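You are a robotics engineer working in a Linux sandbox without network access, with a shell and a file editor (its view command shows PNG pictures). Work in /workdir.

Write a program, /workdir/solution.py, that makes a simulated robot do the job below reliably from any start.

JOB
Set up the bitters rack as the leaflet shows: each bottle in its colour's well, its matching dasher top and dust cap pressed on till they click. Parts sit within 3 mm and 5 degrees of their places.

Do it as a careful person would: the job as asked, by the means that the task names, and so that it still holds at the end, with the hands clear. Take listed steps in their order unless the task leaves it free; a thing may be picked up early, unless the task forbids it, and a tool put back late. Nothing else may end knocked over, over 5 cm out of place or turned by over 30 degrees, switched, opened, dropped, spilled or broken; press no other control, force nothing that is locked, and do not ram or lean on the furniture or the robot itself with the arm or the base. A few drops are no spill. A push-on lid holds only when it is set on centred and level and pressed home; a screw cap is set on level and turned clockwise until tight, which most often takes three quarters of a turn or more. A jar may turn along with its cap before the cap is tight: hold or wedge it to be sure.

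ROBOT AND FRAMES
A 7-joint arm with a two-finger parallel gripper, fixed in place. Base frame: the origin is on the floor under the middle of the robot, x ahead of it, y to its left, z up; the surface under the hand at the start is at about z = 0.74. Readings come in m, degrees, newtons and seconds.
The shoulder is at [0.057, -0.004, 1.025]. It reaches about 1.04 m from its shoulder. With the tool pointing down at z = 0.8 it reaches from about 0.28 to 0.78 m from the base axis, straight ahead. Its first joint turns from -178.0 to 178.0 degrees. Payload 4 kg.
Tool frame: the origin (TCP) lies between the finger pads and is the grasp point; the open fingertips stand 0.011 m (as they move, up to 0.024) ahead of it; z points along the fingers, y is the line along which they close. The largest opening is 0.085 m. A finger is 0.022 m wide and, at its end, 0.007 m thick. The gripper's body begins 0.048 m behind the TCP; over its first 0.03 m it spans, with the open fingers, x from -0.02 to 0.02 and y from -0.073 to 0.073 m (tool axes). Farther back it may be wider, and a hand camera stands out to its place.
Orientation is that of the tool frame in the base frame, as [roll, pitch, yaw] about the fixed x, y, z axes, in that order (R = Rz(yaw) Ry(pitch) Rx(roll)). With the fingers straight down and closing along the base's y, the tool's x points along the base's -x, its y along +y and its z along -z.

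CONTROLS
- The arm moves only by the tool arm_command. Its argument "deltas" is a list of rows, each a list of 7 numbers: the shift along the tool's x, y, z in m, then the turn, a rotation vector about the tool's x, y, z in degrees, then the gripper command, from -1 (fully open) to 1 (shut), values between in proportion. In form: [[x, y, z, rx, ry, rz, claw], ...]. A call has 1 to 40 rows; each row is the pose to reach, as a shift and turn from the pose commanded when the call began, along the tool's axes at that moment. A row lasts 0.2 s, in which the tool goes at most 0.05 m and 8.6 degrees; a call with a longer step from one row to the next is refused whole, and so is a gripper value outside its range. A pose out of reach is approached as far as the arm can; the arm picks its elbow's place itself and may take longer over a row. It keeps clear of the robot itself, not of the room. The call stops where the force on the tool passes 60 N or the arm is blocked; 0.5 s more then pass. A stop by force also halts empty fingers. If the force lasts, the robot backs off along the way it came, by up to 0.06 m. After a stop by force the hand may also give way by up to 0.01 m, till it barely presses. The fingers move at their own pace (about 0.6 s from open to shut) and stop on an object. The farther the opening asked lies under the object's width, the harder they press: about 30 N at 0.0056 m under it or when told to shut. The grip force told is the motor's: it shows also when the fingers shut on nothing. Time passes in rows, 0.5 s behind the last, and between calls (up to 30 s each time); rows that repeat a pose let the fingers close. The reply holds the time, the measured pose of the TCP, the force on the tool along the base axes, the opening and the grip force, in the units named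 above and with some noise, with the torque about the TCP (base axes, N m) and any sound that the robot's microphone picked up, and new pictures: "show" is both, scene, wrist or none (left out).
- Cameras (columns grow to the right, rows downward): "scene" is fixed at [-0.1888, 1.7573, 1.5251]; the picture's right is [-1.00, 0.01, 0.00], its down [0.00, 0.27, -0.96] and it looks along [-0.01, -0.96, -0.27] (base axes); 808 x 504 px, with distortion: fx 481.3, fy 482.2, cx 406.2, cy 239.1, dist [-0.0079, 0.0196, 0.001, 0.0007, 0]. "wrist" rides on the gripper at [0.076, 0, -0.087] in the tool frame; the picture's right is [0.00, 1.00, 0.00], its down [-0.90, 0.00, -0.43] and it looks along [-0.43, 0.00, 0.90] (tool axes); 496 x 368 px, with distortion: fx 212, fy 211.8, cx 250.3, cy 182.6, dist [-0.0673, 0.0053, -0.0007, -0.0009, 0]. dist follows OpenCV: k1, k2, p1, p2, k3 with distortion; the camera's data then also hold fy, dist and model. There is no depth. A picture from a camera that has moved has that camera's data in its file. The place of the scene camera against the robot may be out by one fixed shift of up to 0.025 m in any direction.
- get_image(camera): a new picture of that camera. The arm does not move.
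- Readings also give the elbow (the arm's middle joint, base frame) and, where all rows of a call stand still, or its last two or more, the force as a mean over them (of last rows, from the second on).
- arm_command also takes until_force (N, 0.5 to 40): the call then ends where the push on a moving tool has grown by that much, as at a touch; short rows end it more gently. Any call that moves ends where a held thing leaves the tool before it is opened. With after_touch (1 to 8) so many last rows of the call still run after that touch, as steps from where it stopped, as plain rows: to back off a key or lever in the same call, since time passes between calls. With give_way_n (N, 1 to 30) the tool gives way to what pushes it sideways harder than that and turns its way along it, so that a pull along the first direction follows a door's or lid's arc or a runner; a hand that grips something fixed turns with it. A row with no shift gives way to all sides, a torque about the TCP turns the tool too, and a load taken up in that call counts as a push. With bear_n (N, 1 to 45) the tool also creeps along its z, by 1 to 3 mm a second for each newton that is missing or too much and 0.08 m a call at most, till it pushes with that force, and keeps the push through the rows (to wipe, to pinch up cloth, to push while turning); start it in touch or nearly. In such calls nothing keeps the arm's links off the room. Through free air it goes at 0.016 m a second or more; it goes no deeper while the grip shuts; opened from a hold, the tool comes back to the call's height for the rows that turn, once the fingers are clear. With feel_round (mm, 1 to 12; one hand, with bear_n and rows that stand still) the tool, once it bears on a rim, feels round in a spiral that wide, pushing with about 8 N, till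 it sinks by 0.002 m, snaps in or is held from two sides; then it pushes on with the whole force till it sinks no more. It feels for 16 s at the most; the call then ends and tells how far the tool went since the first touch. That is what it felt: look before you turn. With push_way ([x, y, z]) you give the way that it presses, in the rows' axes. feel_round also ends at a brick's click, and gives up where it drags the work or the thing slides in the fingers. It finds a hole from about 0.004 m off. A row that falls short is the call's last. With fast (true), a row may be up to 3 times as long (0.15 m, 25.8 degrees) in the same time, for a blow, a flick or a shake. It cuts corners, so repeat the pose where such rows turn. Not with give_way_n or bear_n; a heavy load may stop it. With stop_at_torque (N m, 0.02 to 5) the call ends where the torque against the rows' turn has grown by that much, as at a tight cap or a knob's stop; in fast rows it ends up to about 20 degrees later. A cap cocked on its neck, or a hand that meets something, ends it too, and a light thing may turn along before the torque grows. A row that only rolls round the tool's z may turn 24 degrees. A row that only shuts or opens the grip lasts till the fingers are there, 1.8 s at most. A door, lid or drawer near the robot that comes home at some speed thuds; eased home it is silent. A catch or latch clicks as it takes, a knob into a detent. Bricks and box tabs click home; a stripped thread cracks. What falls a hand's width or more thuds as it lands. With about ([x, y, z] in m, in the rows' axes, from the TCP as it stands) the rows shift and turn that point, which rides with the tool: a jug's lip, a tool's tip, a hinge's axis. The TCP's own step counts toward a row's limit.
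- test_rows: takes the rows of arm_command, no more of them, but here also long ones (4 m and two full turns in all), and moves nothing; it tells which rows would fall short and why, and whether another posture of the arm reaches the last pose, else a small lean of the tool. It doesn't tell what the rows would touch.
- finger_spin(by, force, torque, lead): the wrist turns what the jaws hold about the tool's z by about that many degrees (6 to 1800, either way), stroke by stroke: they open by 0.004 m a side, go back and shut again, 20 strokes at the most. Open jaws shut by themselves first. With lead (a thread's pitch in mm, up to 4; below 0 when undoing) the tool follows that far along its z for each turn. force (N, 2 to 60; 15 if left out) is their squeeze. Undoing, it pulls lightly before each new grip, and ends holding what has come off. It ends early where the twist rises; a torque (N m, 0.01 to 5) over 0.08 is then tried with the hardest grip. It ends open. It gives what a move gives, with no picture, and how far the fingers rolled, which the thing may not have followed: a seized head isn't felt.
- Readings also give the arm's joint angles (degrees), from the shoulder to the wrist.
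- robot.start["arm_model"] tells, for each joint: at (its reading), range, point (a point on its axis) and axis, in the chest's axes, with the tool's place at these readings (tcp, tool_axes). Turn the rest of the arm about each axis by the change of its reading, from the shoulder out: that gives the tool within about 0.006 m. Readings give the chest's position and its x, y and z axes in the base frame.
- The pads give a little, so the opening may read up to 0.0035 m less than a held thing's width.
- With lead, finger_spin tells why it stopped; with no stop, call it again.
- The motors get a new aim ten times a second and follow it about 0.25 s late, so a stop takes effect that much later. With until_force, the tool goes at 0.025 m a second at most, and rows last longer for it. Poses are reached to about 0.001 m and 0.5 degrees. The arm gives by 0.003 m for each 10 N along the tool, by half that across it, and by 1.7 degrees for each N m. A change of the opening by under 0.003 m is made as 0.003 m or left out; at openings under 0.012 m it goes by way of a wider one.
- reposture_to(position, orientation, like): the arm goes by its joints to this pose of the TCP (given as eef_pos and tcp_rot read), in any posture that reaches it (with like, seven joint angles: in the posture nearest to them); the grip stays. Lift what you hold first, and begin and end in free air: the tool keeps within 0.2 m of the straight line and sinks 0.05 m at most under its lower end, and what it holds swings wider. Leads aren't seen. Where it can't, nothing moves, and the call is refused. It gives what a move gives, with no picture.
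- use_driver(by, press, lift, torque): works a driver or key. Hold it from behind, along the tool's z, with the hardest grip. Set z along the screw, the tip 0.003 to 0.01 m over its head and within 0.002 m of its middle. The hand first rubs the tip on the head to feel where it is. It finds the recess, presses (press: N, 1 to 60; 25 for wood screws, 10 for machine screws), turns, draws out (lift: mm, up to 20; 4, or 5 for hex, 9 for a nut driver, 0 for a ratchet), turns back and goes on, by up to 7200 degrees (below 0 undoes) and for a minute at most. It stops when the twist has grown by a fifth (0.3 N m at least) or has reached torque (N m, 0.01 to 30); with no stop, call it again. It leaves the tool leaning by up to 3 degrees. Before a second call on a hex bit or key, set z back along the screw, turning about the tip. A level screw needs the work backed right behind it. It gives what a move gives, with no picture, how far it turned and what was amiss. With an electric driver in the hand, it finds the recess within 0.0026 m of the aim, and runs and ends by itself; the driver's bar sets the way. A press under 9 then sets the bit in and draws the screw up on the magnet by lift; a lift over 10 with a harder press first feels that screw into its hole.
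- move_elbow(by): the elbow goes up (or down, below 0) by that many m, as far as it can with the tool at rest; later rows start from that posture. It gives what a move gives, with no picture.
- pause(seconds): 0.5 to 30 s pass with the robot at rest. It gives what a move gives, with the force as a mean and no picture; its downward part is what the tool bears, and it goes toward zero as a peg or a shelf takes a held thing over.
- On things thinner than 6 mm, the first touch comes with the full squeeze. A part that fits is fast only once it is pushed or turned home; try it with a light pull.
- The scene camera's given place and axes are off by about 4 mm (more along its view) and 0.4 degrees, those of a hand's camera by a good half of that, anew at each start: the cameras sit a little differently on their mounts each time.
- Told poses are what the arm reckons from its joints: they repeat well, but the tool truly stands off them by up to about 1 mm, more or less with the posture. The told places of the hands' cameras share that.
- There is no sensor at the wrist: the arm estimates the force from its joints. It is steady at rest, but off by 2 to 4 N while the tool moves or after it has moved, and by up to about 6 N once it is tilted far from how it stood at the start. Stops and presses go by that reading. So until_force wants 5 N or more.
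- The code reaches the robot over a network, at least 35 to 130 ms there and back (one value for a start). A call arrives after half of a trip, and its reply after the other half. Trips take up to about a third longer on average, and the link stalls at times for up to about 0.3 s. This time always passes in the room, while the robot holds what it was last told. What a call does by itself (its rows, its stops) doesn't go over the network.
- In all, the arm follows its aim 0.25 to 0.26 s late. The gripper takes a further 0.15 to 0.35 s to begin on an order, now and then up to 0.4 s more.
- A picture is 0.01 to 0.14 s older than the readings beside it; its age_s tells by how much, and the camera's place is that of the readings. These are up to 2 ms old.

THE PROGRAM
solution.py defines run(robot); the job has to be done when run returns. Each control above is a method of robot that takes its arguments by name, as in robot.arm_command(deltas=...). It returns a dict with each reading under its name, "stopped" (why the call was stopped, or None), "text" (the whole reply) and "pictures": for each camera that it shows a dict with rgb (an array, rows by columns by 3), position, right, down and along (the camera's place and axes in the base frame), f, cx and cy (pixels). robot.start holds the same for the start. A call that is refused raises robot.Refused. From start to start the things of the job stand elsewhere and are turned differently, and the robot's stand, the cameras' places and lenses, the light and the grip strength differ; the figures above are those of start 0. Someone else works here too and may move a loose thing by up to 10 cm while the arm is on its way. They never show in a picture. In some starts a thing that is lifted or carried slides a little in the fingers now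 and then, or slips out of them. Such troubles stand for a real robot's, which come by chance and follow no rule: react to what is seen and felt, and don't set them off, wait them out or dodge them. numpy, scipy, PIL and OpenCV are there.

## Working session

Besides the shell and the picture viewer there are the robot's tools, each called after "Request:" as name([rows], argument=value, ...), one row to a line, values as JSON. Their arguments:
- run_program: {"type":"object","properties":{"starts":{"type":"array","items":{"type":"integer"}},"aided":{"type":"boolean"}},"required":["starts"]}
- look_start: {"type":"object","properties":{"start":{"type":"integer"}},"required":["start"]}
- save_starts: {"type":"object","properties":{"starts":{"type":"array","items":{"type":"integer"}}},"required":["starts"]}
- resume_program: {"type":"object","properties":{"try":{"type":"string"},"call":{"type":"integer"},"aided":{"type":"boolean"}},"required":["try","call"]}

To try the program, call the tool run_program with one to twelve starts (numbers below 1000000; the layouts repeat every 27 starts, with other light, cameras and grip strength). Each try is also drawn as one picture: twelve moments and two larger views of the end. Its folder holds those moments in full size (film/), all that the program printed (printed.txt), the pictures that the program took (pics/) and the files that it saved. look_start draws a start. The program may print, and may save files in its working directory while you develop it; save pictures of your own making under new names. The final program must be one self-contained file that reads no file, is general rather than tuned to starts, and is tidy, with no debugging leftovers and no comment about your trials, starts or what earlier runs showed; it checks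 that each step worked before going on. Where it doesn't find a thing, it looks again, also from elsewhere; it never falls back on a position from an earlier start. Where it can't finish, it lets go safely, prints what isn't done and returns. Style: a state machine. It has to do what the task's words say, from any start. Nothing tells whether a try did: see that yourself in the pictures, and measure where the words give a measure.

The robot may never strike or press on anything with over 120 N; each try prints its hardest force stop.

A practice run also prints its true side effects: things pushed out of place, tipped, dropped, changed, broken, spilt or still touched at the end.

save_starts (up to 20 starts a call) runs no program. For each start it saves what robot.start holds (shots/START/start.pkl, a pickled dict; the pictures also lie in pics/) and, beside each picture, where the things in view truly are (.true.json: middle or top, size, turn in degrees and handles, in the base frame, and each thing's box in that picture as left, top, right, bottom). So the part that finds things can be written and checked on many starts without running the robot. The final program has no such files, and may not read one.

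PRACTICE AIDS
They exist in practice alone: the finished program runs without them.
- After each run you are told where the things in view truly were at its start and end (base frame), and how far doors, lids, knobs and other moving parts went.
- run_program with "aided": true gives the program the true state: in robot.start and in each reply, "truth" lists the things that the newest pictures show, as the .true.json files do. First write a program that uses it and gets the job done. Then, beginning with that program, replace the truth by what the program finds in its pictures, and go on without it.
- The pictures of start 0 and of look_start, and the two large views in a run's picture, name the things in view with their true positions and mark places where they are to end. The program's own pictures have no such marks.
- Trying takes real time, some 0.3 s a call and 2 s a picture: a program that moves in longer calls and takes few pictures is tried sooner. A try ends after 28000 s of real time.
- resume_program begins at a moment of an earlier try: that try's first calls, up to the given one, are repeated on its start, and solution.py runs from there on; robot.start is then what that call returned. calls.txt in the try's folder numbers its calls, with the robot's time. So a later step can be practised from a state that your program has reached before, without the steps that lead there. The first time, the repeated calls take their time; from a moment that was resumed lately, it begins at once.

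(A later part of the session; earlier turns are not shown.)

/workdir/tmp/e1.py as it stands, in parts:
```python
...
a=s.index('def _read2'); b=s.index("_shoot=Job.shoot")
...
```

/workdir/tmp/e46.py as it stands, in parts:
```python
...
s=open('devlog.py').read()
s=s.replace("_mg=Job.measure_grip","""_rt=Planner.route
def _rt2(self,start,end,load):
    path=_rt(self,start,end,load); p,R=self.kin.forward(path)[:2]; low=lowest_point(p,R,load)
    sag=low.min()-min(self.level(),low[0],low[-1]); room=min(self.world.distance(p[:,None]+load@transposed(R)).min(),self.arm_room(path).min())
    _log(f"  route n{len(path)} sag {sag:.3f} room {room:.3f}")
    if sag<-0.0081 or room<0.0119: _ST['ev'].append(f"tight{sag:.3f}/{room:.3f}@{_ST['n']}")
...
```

Request:
run_program(starts=[1077,2078,3079,4080,5081,6082,7083,8084,9085,10086,11087,12088])

```text
start 1077: the program ran to its end; ended at 667 s after 319 calls; force stops 0; side effects: none; picture: runs/033_start1077/film.png
truly, at the start (base frame, m): bitters bottle middle [0.667, 0.227, 0.804], turned 50.0 degrees; bitters bottle middle [0.731, -0.013, 0.804], turned -143.0 degrees; bitters bottle middle [0.431, 0.344, 0.804], turned 86.0 degrees; bitters bottle middle [0.517, 0.072, 0.804], turned 58.0 degrees; dasher top middle [0.513, -0.135, 0.756], turned 117.0 degrees; dust cap middle [0.505, -0.313, 0.777], turned -95.0 degrees; dasher top middle [0.459, -0.014, 0.753], turned -123.0 degrees; dasher top middle [0.646, -0.431, 0.753], turned 80.0 degrees; dasher top middle [0.64, -0.229, 0.753], turned -26.0 degrees; dust cap middle [0.509, -0.265, 0.777], turned -95.0 degrees
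truly, at the end (base frame, m): bitters bottle middle [0.631, 0.121, 0.814], turned 49.0 degrees; bitters bottle middle [0.631, 0.047, 0.814], turned -143.0 degrees; bitters bottle middle [0.631, -0.028, 0.814], turned -4.0 degrees; bitters bottle middle [0.631, -0.101, 0.814], turned 58.0 degrees; dasher top middle [0.631, 0.121, 0.888], turned 125.0 degrees; dust cap middle [0.631, 0.121, 0.905], turned -96.0 degrees; dasher top middle [0.631, 0.047, 0.888], turned -149.0 degrees; dust cap middle [0.631, 0.047, 0.905], turned -80.0 degrees; dasher top middle [0.631, -0.028, 0.888], turned 179.0 degrees; dust cap middle [0.631, -0.028, 0.905], turned -78.0 degrees; dasher top middle [0.631, -0.101, 0.888], turned -120.0 degrees; dust cap middle [0.631, -0.101, 0.905], turned -95.0 degrees; drying block middle [0.533, -0.34, 0.756], turned -95.0 degrees
The rack is set up.

start 2078: the program ran to its end; ended at 723 s after 333 calls; force stops 0; side effects: none; picture: runs/033_start2078/film.png
truly, at the start (base frame, m): bitters bottle middle [0.448, 0.024, 0.804], turned -77.0 degrees; bitters bottle middle [0.426, 0.228, 0.804], turned 36.0 degrees; bitters bottle middle [0.506, 0.225, 0.804], turned 104.0 degrees; bitters bottle middle [0.708, 0.111, 0.804], turned 101.0 degrees; dasher top middle [0.746, -0.131, 0.756], turned 51.0 degrees; dust cap middle [0.494, -0.312, 0.777], turned -88.0 degrees; dasher top middle [0.634, -0.497, 0.753], turned -47.0 degrees; dust cap middle [0.496, -0.36, 0.777], turned -88.0 degrees; dasher top middle [0.453, -0.12, 0.753], turned 178.0 degrees; dust cap middle [0.498, -0.408, 0.777], turned -88.0 degrees; dasher top middle [0.65, -0.336, 0.753], turned -136.0 degrees; dust cap middle [0.492,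 -0.264, 0.777], turned -88.0 degrees; drying block middle [0.525, -0.335, 0.756], turned -88.0 degrees
truly, at the end (base frame, m): bitters bottle middle [0.68, 0.021, 0.814], turned -77.0 degrees; bitters bottle middle [0.68, -0.053, 0.814], turned 36.0 degrees; bitters bottle middle [0.68, -0.127, 0.814], turned 105.0 degrees; bitters bottle middle [0.681, -0.201, 0.814], turned 101.0 degrees; dasher top middle [0.68, 0.021, 0.888], turned 47.0 degrees; dust cap middle [0.68, 0.021, 0.905], turned -75.0 degrees; dasher top middle [0.68, -0.053, 0.888], turned -166.0 degrees; dust cap middle [0.68, -0.053, 0.905], turned -73.0 degrees; dasher top middle [0.68, -0.127, 0.888], turned -160.0 degrees; dust cap middle [0.68, -0.127, 0.905], turned -73.0 degrees; dasher top middle [0.681, -0.201, 0.888], turned -135.0 degrees; dust cap middle [0.681, -0.201, 0.905], turned -92.0 degrees; drying block middle [0.525, -0.335, 0.756], turned -88.0 degrees
The rack is set up.

start 3079: the program ran to its end; ended at 671 s after 316 calls; force stops 0; side effects: none; picture: runs/033_start3079/film.png
truly, at the start (base frame, m): bitters bottle middle [0.527, 0.008, 0.804], turned -28.0 degrees; bitters bottle middle [0.701, 0.055, 0.804], turned -19.0 degrees; bitters bottle middle [0.812, 0.276, 0.804], turned 21.0 degrees; bitters bottle middle [0.539, 0.24, 0.804], turned 127.0 degrees; dasher top middle [0.435, -0.028, 0.756], turned 137.0 degrees; dust cap middle [0.572, -0.263, 0.777], turned -86.0 degrees; dasher top middle [0.437, -0.296, 0.753], turned -140.0 degrees; dust cap middle [0.575, -0.311, 0.777], turned -86.0 degrees; dasher top middle [0.514, -0.439, 0.753], turned -4.0 degrees; dust cap middle [0.578, -0.359, 0.777], turned -86.0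 degrees; dasher top middle [0.54, -0.134, 0.753], turned -96.0 degrees; dust cap middle [0.569, -0.215, 0.777], turned -86.0 degrees; drying block middle [0.604, -0.285, 0.756], turned -86.0 degrees
truly, at the end (base frame, m): bitters bottle middle [0.631, 0.122, 0.814], turned -28.0 degrees; bitters bottle middle [0.631, 0.047, 0.814], turned -18.0 degrees; bitters bottle middle [0.63, -0.026, 0.814], turned -39.0 degrees; bitters bottle middle [0.63, -0.101, 0.814], turned 127.0 degrees; dasher top middle [0.631, 0.122, 0.888], turned 174.0 degrees; dust cap middle [0.631, 0.122, 0.905], turned -71.0 degrees; dasher top middle [0.631, 0.047, 0.888], turned 152.0 degrees; dust cap middle [0.631, 0.047, 0.905], turned -72.0 degrees; dasher top middle [0.63, -0.026, 0.888], turned -150.0 degrees; dust cap middle [0.63, -0.026, 0.905], turned -72.0 degrees; dasher top middle [0.63, -0.101, 0.888], turned -118.0 degrees; dust cap middle [0.63, -0.101, 0.905], turned -93.0 degrees; drying block middle [0.604, -0.285, 0.756], turned -86.0 degrees
The rack is set up.

start 4080: the program ran to its end; ended at 707 s after 337 calls; force stops 0; side effects: none; picture: runs/033_start4080/film.png
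truly, at the start (base frame, m): bitters bottle middle [0.631, 0.419, 0.804], turned -17.0 degrees; bitters bottle middle [0.583, 0.115, 0.804], turned -45.0 degrees; bitters bottle middle [0.472, 0.132, 0.804], turned 13.0 degrees; bitters bottle middle [0.818, 0.125, 0.804], turned -14.0 degrees; dasher top middle [0.43, -0.136, 0.756], turned -52.0 degrees; dust cap middle [0.609, -0.318, 0.777], turned -86.0 degrees; dasher top middle [0.609, -0.161, 0.753], turned 24.0 degrees; dust cap middle [0.606, -0.271, 0.777], turned -86.0 degrees
truly, at the end (base frame, m): bitters bottle middle [0.68, 0.072, 0.814], turned -62.0 degrees; bitters bottle middle [0.68, -0.003, 0.814], turned -45.0 degrees; bitters bottle middle [0.68, -0.077, 0.814], turned 13.0 degrees; bitters bottle middle [0.68, -0.151, 0.814], turned -58.0 degrees; dasher top middle [0.68, 0.072, 0.888], turned 135.0 degrees; dust cap middle [0.68, 0.072, 0.905], turned -68.0 degrees; dasher top middle [0.68, -0.003, 0.888], turned 146.0 degrees; dust cap middle [0.68, -0.003, 0.905], turned -72.0 degrees; dasher top middle [0.68, -0.077, 0.888], turned 151.0 degrees; dust cap middle [0.68, -0.077, 0.905], turned -78.0 degrees; dasher top middle [0.68, -0.151, 0.888], turned -166.0 degrees; dust cap middle [0.68, -0.151, 0.906], turned -87.0 degrees
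The rack is set up.

start 5081: the program ran to its end; ended at 668 s after 318 calls; force stops 0; side effects: none; picture: runs/033_start5081/film.png
truly, at the start (base frame, m): bitters bottle middle [0.859, 0.202, 0.804], turned 48.0 degrees; bitters bottle middle [0.68, 0.409, 0.804], turned 48.0 degrees; bitters bottle middle [0.536, 0.09, 0.804], turned -55.0 degrees; bitters bottle middle [0.549, 0.168, 0.804], turned 85.0 degrees; dust cap middle [0.59, -0.276, 0.777], turned -90.0 degrees; dasher top middle [0.508, -0.152, 0.753], turned 95.0 degrees; dust cap middle [0.59, -0.324, 0.777], turned -90.0 degrees; dasher top middle [0.541, -0.436, 0.753], turned 9.0 degrees; dust cap middle [0.59, -0.372, 0.777], turned -90.0 degrees; dasher top middle [0.495, -0.23, 0.753], turned -126.0 degrees; dust cap middle [0.59, -0.228, 0.777], turned -90.0 degrees
truly, at the end (base frame, m): bitters bottle middle [0.681, 0.121, 0.814], turned 63.0 degrees; bitters bottle middle [0.68, 0.047, 0.814], turned -13.0 degrees; bitters bottle middle [0.68, -0.027, 0.814], turned -55.0 degrees; bitters bottle middle [0.68, -0.101, 0.814], turned 85.0 degrees; dasher top middle [0.681, 0.121, 0.888], turned 122.0 degrees; dust cap middle [0.681, 0.121, 0.905], turned -84.0 degrees; dasher top middle [0.68, 0.047, 0.888], turned 167.0 degrees; dust cap middle [0.68, 0.047, 0.905], turned -77.0 degrees; dasher top middle [0.68, -0.027, 0.888], turned -165.0 degrees; dust cap middle [0.68, -0.027, 0.905], turned -75.0 degrees; dasher top middle [0.68, -0.101, 0.888], turned -103.0 degrees; dust cap middle [0.68, -0.101, 0.905], turned -91.0 degrees; drying block middle [0.62, -0.3, 0.756], turned -90.0 degrees; leaflet middle [0.893, -0.282, 0.873], turned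 -91.0 degrees
The rack is set up.

start 6082: the program ran to its end; ended at 695 s after 334 calls; force stops 0; side effects: none; picture: runs/033_start6082/film.png
truly, at the start (base frame, m): bitters bottle middle [0.581, 0.085, 0.804], turned -101.0 degrees; bitters bottle middle [0.583, 0.195, 0.804], turned -167.0 degrees; bitters bottle middle [0.401, -0.152, 0.804], turned -18.0 degrees; bitters bottle middle [0.379, -0.056, 0.804], turned 163.0 degrees; dasher top middle [0.745, -0.077, 0.756], turned -95.0 degrees; dust cap middle [0.576, -0.462, 0.777], turned -101.0 degrees; dasher top middle [0.509, -0.332, 0.753], turned 20.0 degrees; dust cap middle [0.567, -0.51, 0.777], turned -101.0 degrees; dasher top middle [0.653, -0.351, 0.753], turned 44.0 degrees; dust cap middle [0.559, -0.557, 0.777], turned -101.0 degrees; dasher top middle [0.346, -0.539, 0.753], turned -171.0 degrees; dust cap middle [0.585, -0.415, 0.777], turned -101.0 degrees
truly, at the end (base frame, m): bitters bottle middle [0.63, -0.03, 0.814], turned -105.0 degrees; bitters bottle middle [0.63, -0.103, 0.814], turned -167.0 degrees; bitters bottle middle [0.631, -0.177, 0.814], turned -18.0 degrees; bitters bottle middle [0.63, -0.252, 0.814], turned -153.0 degrees; dasher top middle [0.63, -0.03, 0.888], turned -91.0 degrees; dust cap middle [0.63, -0.03, 0.905], turned -96.0 degrees; dasher top middle [0.63, -0.103, 0.888], turned -173.0 degrees; dust cap middle [0.63, -0.103, 0.905], turned -49.0 degrees; dasher top middle [0.631, -0.177, 0.888], turned -166.0 degrees; dust cap middle [0.631, -0.177, 0.905], turned -40.0 degrees; dasher top middle [0.63, -0.252, 0.888], turned -119.0 degrees; dust cap middle [0.63, -0.252, 0.905], turned -89.0 degrees
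The rack is set up.

start 7083: the program ran to its end; ended at 681 s after 323 calls; force stops 0; side effects: none; picture: runs/033_start7083/film.png
truly, at the start (base frame, m): bitters bottle middle [0.465, 0.163, 0.804], turned -32.0 degrees; bitters bottle middle [0.855, 0.395, 0.804], turned 103.0 degrees; bitters bottle middle [0.674, 0.273, 0.804], turned -76.0 degrees; bitters bottle middle [0.746, 0.163, 0.804], turned 164.0 degrees; dasher top middle [0.679, -0.45, 0.756], turned 5.0 degrees; dust cap middle [0.534, -0.21, 0.777], turned -70.0 degrees; dasher top middle [0.572, 0.154, 0.753], turned -163.0 degrees; dust cap middle [0.55, -0.255, 0.777], turned -70.0 degrees; dasher top middle [0.5, -0.008, 0.753], turned -155.0 degrees; dust cap middle [0.566, -0.3, 0.777], turned -70.0 degrees; dasher top middle [0.727, -0.195, 0.753], turned 60.0 degrees; dust cap middle [0.518, -0.165, 0.777], turned -70.0 degrees; drying block middle [0.57, -0.223, 0.756], turned -70.0 degrees
truly, at the end (base frame, m): bitters bottle middle [0.68, 0.121, 0.814], turned -37.0 degrees; bitters bottle middle [0.68, 0.047, 0.814], turned 118.0 degrees; bitters bottle middle [0.681, -0.027, 0.814], turned -121.0 degrees; bitters bottle middle [0.68, -0.102, 0.814], turned 134.0 degrees; dasher top middle [0.68, 0.121, 0.888], turned 92.0 degrees; dust cap middle [0.68, 0.121, 0.905], turned -71.0 degrees; dasher top middle [0.68, 0.047, 0.888], turned 177.0 degrees; dust cap middle [0.68, 0.047, 0.905], turned -78.0 degrees; dasher top middle [0.681, -0.027, 0.888], turned 145.0 degrees; dust cap middle [0.681, -0.027, 0.905], turned -62.0 degrees; dasher top middle [0.68, -0.102, 0.888], turned -166.0 degrees; dust cap middle [0.68, -0.102, 0.905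], turned -74.0 degrees; drying block middle [0.57, -0.222, 0.756], turned -70.0 degrees
The rack is set up.

start 8084: the program ran to its end; ended at 748 s after 346 calls; force stops 0; side effects: none; picture: runs/033_start8084/film.png
truly, at the start (base frame, m): bitters bottle middle [0.825, 0.226, 0.804], turned -153.0 degrees; bitters bottle middle [0.566, 0.099, 0.804], turned 99.0 degrees; bitters bottle middle [0.637, 0.342, 0.804], turned -1.0 degrees; bitters bottle middle [0.387, 0.316, 0.804], turned 8.0 degrees; dasher top middle [0.575, -0.397, 0.756], turned -136.0 degrees; dust cap middle [0.575, -0.191, 0.777], turned -106.0 degrees; dasher top middle [0.455, -0.02, 0.753], turned -36.0 degrees; dust cap middle [0.562, -0.237, 0.777], turned -106.0 degrees; dasher top middle [0.54, -0.03, 0.753], turned -131.0 degrees; dust cap middle [0.549, -0.283, 0.777], turned -106.0 degrees; dasher top middle [0.465, -0.313, 0.753], turned 52.0 degrees; dust cap middle [0.588, -0.144, 0.777], turned -106.0 degrees; drying block middle [0.598, -0.222, 0.756], turned -106.0 degrees; leaflet middle [0.843, -0.268, 0.873], turned -78.0 degrees
truly, at the end (base frame, m): bitters bottle middle [0.63, 0.172, 0.814], turned 177.0 degrees; bitters bottle middle [0.63, 0.097, 0.814], turned 100.0 degrees; bitters bottle middle [0.631, 0.023, 0.814], turned -1.0 degrees; bitters bottle middle [0.631, -0.051, 0.814], turned 8.0 degrees; dasher top middle [0.63, 0.172, 0.888], turned 157.0 degrees; dust cap middle [0.63, 0.172, 0.905], turned -90.0 degrees; dasher top middle [0.63, 0.097, 0.888], turned -149.0 degrees; dust cap middle [0.63, 0.097, 0.905], turned -105.0 degrees; dasher top middle [0.631, 0.023, 0.888], turned -142.0 degrees; dust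 cap middle [0.631, 0.023, 0.905], turned -91.0 degrees; dasher top middle [0.631, -0.051, 0.888], turned -151.0 degrees; dust cap middle [0.631, -0.051, 0.905], turned -105.0 degrees; drying block middle [0.597, -0.222, 0.756], turned -106.0 degrees
The rack is set up.

start 9085: the program ran to its end; ended at 665 s after 327 calls; force stops 0; side effects: none; picture: runs/033_start9085/film.png
truly, at the start (base frame, m): bitters bottle middle [0.658, 0.323, 0.804], turned -78.0 degrees; bitters bottle middle [0.848, 0.34, 0.804], turned 58.0 degrees; bitters bottle middle [0.714, 0.038, 0.804], turned -169.0 degrees; bitters bottle middle [0.592, 0.497, 0.804], turned -165.0 degrees; dasher top middle [0.656, -0.308, 0.756], turned 105.0 degrees; dust cap middle [0.452, -0.199, 0.777], turned -113.0 degrees; dasher top middle [0.512, -0.477, 0.753], turned 110.0 degrees; dust cap middle [0.433, -0.244, 0.777], turned -113.0 degrees; dasher top middle [0.795, 0.002, 0.753], turned 115.0 degrees; dust cap middle [0.414, -0.288, 0.777], turned -113.0 degrees; dasher top middle [0.424, -0.383, 0.753], turned 161.0 degrees; dust cap middle [0.47, -0.155, 0.777], turned -113.0 degrees; drying block middle [0.47, -0.233, 0.756], turned -113.0 degrees
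truly, at the end (base frame, m): bitters bottle middle [0.631, 0.121, 0.814], turned -77.0 degrees; bitters bottle middle [0.63, 0.047, 0.814], turned 13.0 degrees; bitters bottle middle [0.63, -0.027, 0.814], turned -168.0 degrees; bitters bottle middle [0.631, -0.101, 0.814], turned 105.0 degrees; dasher top middle [0.631, 0.121, 0.888], turned 110.0 degrees; dust cap middle [0.631, 0.121, 0.905], turned -111.0 degrees; dasher top middle [0.63, 0.047, 0.888], turned 153.0 degrees; dust cap middle [0.63, 0.047, 0.905], turned -98.0 degrees; dasher top middle [0.63, -0.027, 0.888], turned -176.0 degrees; dust cap middle [0.63, -0.027, 0.905], turned -104.0 degrees; dasher top middle [0.631, -0.101, 0.888], turned -103.0 degrees; dust cap middle [0.631, -0.101, 0.905], turned -112.0 degrees; drying block middle [0.47, -0.233, 0.756], turned -113.0 degrees
The rack is set up.

start 10086: the program ran to its end; ended at 679 s after 320 calls; force stops 0; side effects: none; picture: runs/033_start10086/film.png
truly, at the start (base frame, m): bitters bottle middle [0.673, -0.277, 0.804], turned -27.0 degrees; bitters bottle middle [0.821, -0.178, 0.804], turned 19.0 degrees; bitters bottle middle [0.713, -0.179, 0.804], turned 28.0 degrees; bitters bottle middle [0.438, -0.293, 0.804], turned -166.0 degrees; dasher top middle [0.361, -0.462, 0.756], turned -56.0 degrees; dust cap middle [0.267, -0.669, 0.777], turned -141.0 degrees; dasher top middle [0.369, -0.613, 0.755], turned -111.0 degrees; dust cap middle [0.23, -0.699, 0.777], turned -141.0 degrees; dasher top middle [0.198, -0.326, 0.753], turned -63.0 degrees; dust cap middle [0.192, -0.729, 0.777], turned -141.0 degrees; dasher top middle [0.029, -0.691, 0.753], turned -174.0 degrees; dust cap middle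 [0.305, -0.64, 0.777], turned -141.0 degrees
truly, at the end (base frame, m): bitters bottle middle [0.567, -0.396, 0.814], turned -42.0 degrees; bitters bottle middle [0.515, -0.447, 0.814], turned -26.0 degrees; bitters bottle middle [0.462, -0.5, 0.814], turned -31.0 degrees; bitters bottle middle [0.41, -0.552, 0.814], turned -165.0 degrees; dasher top middle [0.567, -0.396, 0.888], turned 76.0 degrees; dust cap middle [0.568, -0.396, 0.906], turned -126.0 degrees; dasher top middle [0.515, -0.447, 0.888], turned 125.0 degrees; dust cap middle [0.515, -0.447, 0.905], turned -99.0 degrees; dasher top middle [0.462, -0.5, 0.888], turned 136.0 degrees; dust cap middle [0.462, -0.5, 0.905], turned -97.0 degrees; dasher top middle [0.41, -0.552, 0.888], turned -163.0 degrees; dust cap middle [0.41, -0.551, 0.906], turned -141.0 degrees
The rack is set up.

start 11087: the program ran to its end; ended at 728 s after 339 calls; force stops 0; side effects: none; picture: runs/033_start11087/film.png
truly, at the start (base frame, m): bitters bottle middle [0.591, 0.021, 0.804], turned -50.0 degrees; bitters bottle middle [0.591, 0.493, 0.804], turned -135.0 degrees; bitters bottle middle [0.588, 0.405, 0.804], turned -47.0 degrees; bitters bottle middle [0.586, 0.234, 0.804], turned -16.0 degrees; dasher top middle [0.471, 0.061, 0.756], turned -67.0 degrees; dust cap middle [0.652, -0.244, 0.777], turned -87.0 degrees; dust cap middle [0.655, -0.292, 0.777], turned -87.0 degrees; dasher top middle [0.539, -0.182, 0.753], turned 123.0 degrees; dust cap middle [0.658, -0.339, 0.777], turned -87.0 degrees; dasher top middle [0.49, -0.288, 0.753], turned -97.0 degrees; dust cap middle [0.65, -0.196, 0.777], turned -87.0 degrees
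truly, at the end (base frame, m): bitters bottle middle [0.681, 0.171, 0.814], turned -50.0 degrees; bitters bottle middle [0.68, 0.097, 0.814], turned 165.0 degrees; bitters bottle middle [0.68, 0.022, 0.814], turned -108.0 degrees; bitters bottle middle [0.681, -0.051, 0.814], turned -16.0 degrees; dasher top middle [0.681, 0.171, 0.888], turned 177.0 degrees; dust cap middle [0.681, 0.171, 0.905], turned -86.0 degrees; dasher top middle [0.68, 0.097, 0.888], turned 133.0 degrees; dust cap middle [0.68, 0.097, 0.905], turned -87.0 degrees; dasher top middle [0.68, 0.022, 0.888], turned 165.0 degrees; dust cap middle [0.68, 0.022, 0.905], turned -72.0 degrees; dasher top middle [0.681, -0.051, 0.888], turned -150.0 degrees; dust cap middle [0.681, -0.051, 0.905], turned -91.0 degrees
The rack is set up.

start 12088: the program ran to its end; ended at 778 s after 368 calls; force stops 0; side effects: none; picture: runs/033_start12088/film.png
truly, at the start (base frame, m): bitters bottle middle [0.675, 0.438, 0.804], turned 101.0 degrees; bitters bottle middle [0.399, 0.058, 0.804], turned -156.0 degrees; bitters bottle middle [0.569, 0.45, 0.804], turned -65.0 degrees; bitters bottle middle [0.767, 0.19, 0.804], turned -109.0 degrees; dasher top middle [0.73, -0.049, 0.756], turned -69.0 degrees; dust cap middle [0.424, -0.089, 0.777], turned -110.0 degrees; dust cap middle [0.408, -0.134, 0.777], turned -110.0 degrees; dasher top middle [0.716, -0.252, 0.753], turned 40.0 degrees; dust cap middle [0.391, -0.179, 0.777], turned -110.0 degrees; dasher top middle [0.505, -0.18, 0.753], turned 23.0 degrees; dust cap middle [0.441, -0.044, 0.777], turned -110.0 degrees; drying block middle [0.444, -0.122, 0.756], turned -110.0 degrees; leaflet middle [0.869, -0.225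, 0.873], turned -91.0 degrees
truly, at the end (base frame, m): bitters bottle middle [0.63, 0.172, 0.814], turned 71.0 degrees; bitters bottle middle [0.63, 0.098, 0.814], turned -156.0 degrees; bitters bottle middle [0.631, 0.024, 0.814], turned -65.0 degrees; bitters bottle middle [0.63, -0.051, 0.814], turned -94.0 degrees; dasher top middle [0.63, 0.172, 0.888], turned 153.0 degrees; dust cap middle [0.63, 0.172, 0.905], turned -104.0 degrees; dasher top middle [0.63, 0.098, 0.888], turned 121.0 degrees; dust cap middle [0.63, 0.098, 0.905], turned -110.0 degrees; dasher top middle [0.631, 0.024, 0.888], turned 151.0 degrees; dust cap middle [0.631, 0.024, 0.905], turned -110.0 degrees; dasher top middle [0.63, -0.051, 0.888], turned 69.0 degrees; dust cap middle [0.63, -0.051, 0.905], turned -110.0 degrees; drying block middle [0.444, -0.122, 0.756], turned -110.0 degrees
The rack is set up.
```

```bash
cd /workdir; md5sum solution.py; ls runs/033_start1077 runs/033_start1077/film; ls runs/033_start1077/pics | tail -3; sed -n '1,3p;120,123p' runs/033_start1077/calls.txt | cut -c1-260; for d in runs/033_*; do echo $(basename $d) snap $(grep -c snap $d/calls.txt) thud $(grep -c thud $d/calls.txt) left $(grep -c "left the" $d/calls.txt) pause $(grep -c pause $d/calls.txt); done
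```

```text
15baf16bb71a27963802195d4e18cc51  solution.py
runs/033_start1077:
calls.txt
film
film.png
pics
printed.txt
solution.py

runs/033_start1077/film:
00_0s.png
01_24s.png
02_74s.png
03_98s.png
04_128s.png
05_166s.png
06_217s.png
07_272s.png
08_343s.png
09_432s.png
10_540s.png
11_667s.png
360_wrist.png
362_wrist.json
362_wrist.png
1 7.9 s reposture_to
2 8.9 s arm_command
3 9.9 s arm_command
120 263.4 s arm_command
121 266.2 s arm_command
122 268.4 s arm_command
123 269.7 s arm_command
033_start10086 snap 0 thud 0 left 0 pause 0
033_start1077 snap 0 thud 0 left 0 pause 0
033_start11087 snap 0 thud 0 left 0 pause 0
033_start12088 snap 0 thud 0 left 0 pause 0
033_start2078 snap 0 thud 0 left 0 pause 0
033_start3079 snap 0 thud 0 left 0 pause 0
033_start4080 snap 0 thud 0 left 0 pause 0
033_start5081 snap 0 thud 0 left 0 pause 0
033_start6082 snap 0 thud 0 left 0 pause 1
033_start7083 snap 0 thud 0 left 0 pause 0
033_start8084 snap 0 thud 0 left 0 pause 0
033_start9085 snap 0 thud 0 left 0 pause 0
```

```bash
cd /workdir; grep -B9 -A5 pause runs/033_start6082/calls.txt; python3 - <<'E'
import glob,cv2,numpy as np,re,json
ims=[]
for d in sorted(glob.glob('/workdir/runs/033_*'),key=lambda s:int(s.split('start')[1])):
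    f=sorted(glob.glob(d+'/pics/*_wrist.png'),key=lambda s:int(re.findall(r'(\d+)_wrist',s)[0]))[-1]
    im=cv2.imread(f)[:260]; im=((im/255)**0.7*255).astype(np.uint8); cv2.putText(im,d.split('_')[-1],(3,14),0,.5,(255,255,255)); ims.append(im)
cv2.imwrite('/workdir/tmp/a.png',np.vstack([np.hstack(ims[i:i+3]) for i in range(0,12,3)]))
E
ls runs/033_start6082/pics | grep png | tr '\n' ' '
```

```text
30 77.6 s arm_command
31 78.5 s arm_command
32 80.1 s arm_command
33 80.9 s arm_command
34 82.2 s arm_command
35 84.8 s arm_command
36 86.7 s arm_command
37 87.9 s arm_command
38 89.3 s arm_command
39 91.4 s pause
40 92.6 s arm_command
41 93.4 s arm_command
42 105.4 s arm_command
43 107.0 s arm_command
44 107.8 s arm_command
000_scene.png 000_wrist.png 006_wrist.png 009_wrist.png 011_wrist.png 014_wrist.png 016_wrist.png 019_wrist.png 024_wrist.png 026_wrist.png 029_wrist.png 031_wrist.png 034_wrist.png 039_wrist.png 042_wrist.png 052_wrist.png 056_wrist.png 058_wrist.png 069_wrist.png 075_wrist.png 080_wrist.png 082_wrist.png 092_wrist.png 098_wrist.png 104_wrist.png 106_wrist.png 116_wrist.png 121_wrist.png 126_wrist.png 128_wrist.png 136_wrist.png 142_wrist.png 148_wrist.png 150_wrist.png 161_wrist.png 172_wrist.png 177_wrist.png 180_wrist.png 190_wrist.png 200_wrist.png 206_wrist.png 209_wrist.png 219_wrist.png 229_wrist.png 237_wrist.png 239_wrist.png 254_wrist.png 265_wrist.png 275_wrist.png 277_wrist.png 284_wrist.png 295_wrist.png 298_wrist.png 300_wrist.png 310_wrist.png 320_wrist.png 324_wrist.png 327_wrist.png 335_wrist.png 346_wrist.png 350_wrist.png 352_wrist.png 361_wrist.png 372_wrist.png 377_wrist.png 379_wrist.png 
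```

View /workdir/tmp/a.png

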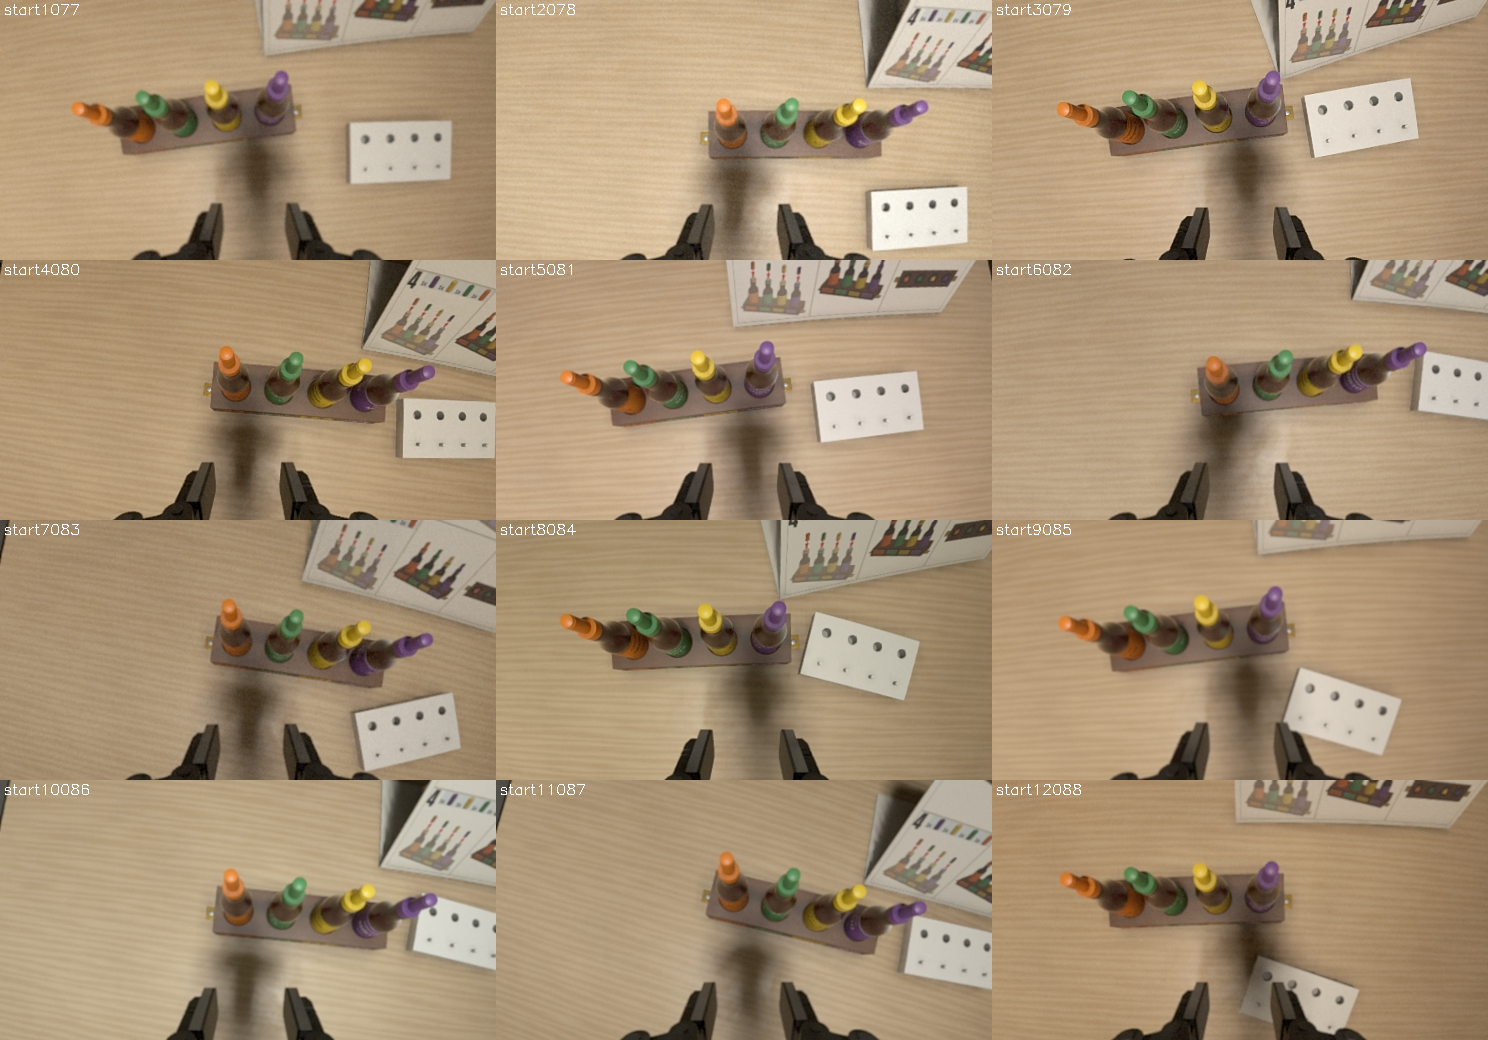

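```bash
cd /workdir/runs/033_start6082/pics; python3 - <<'E'
import cv2,numpy as np
cv2.imwrite('/workdir/tmp/a.png',np.hstack([((cv2.imread(f'{n}_wrist.png')/255)**.7*255).astype(np.uint8) for n in ('039','042','052')]))
E
```

```text
(no output)
```

View /workdir/tmp/a.png

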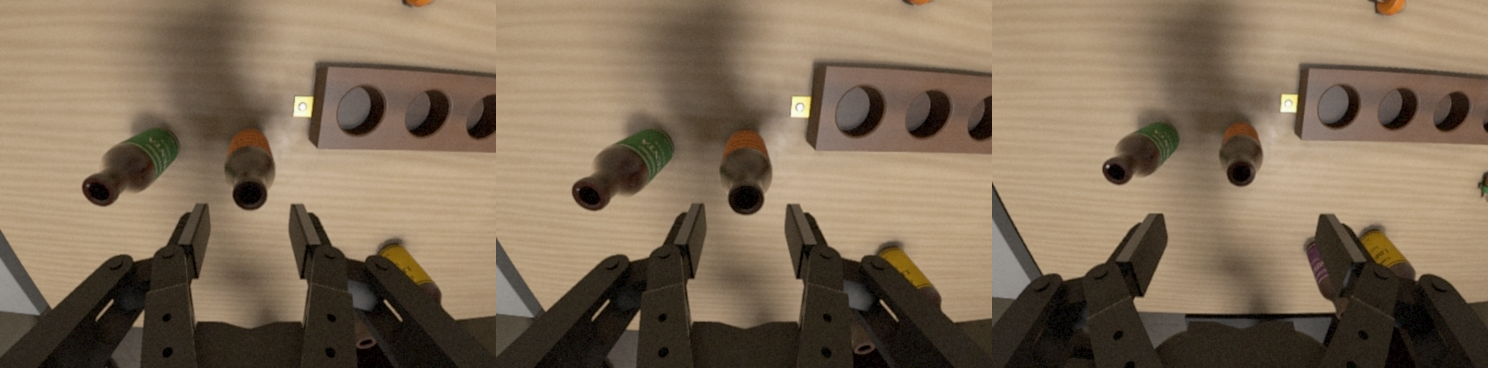

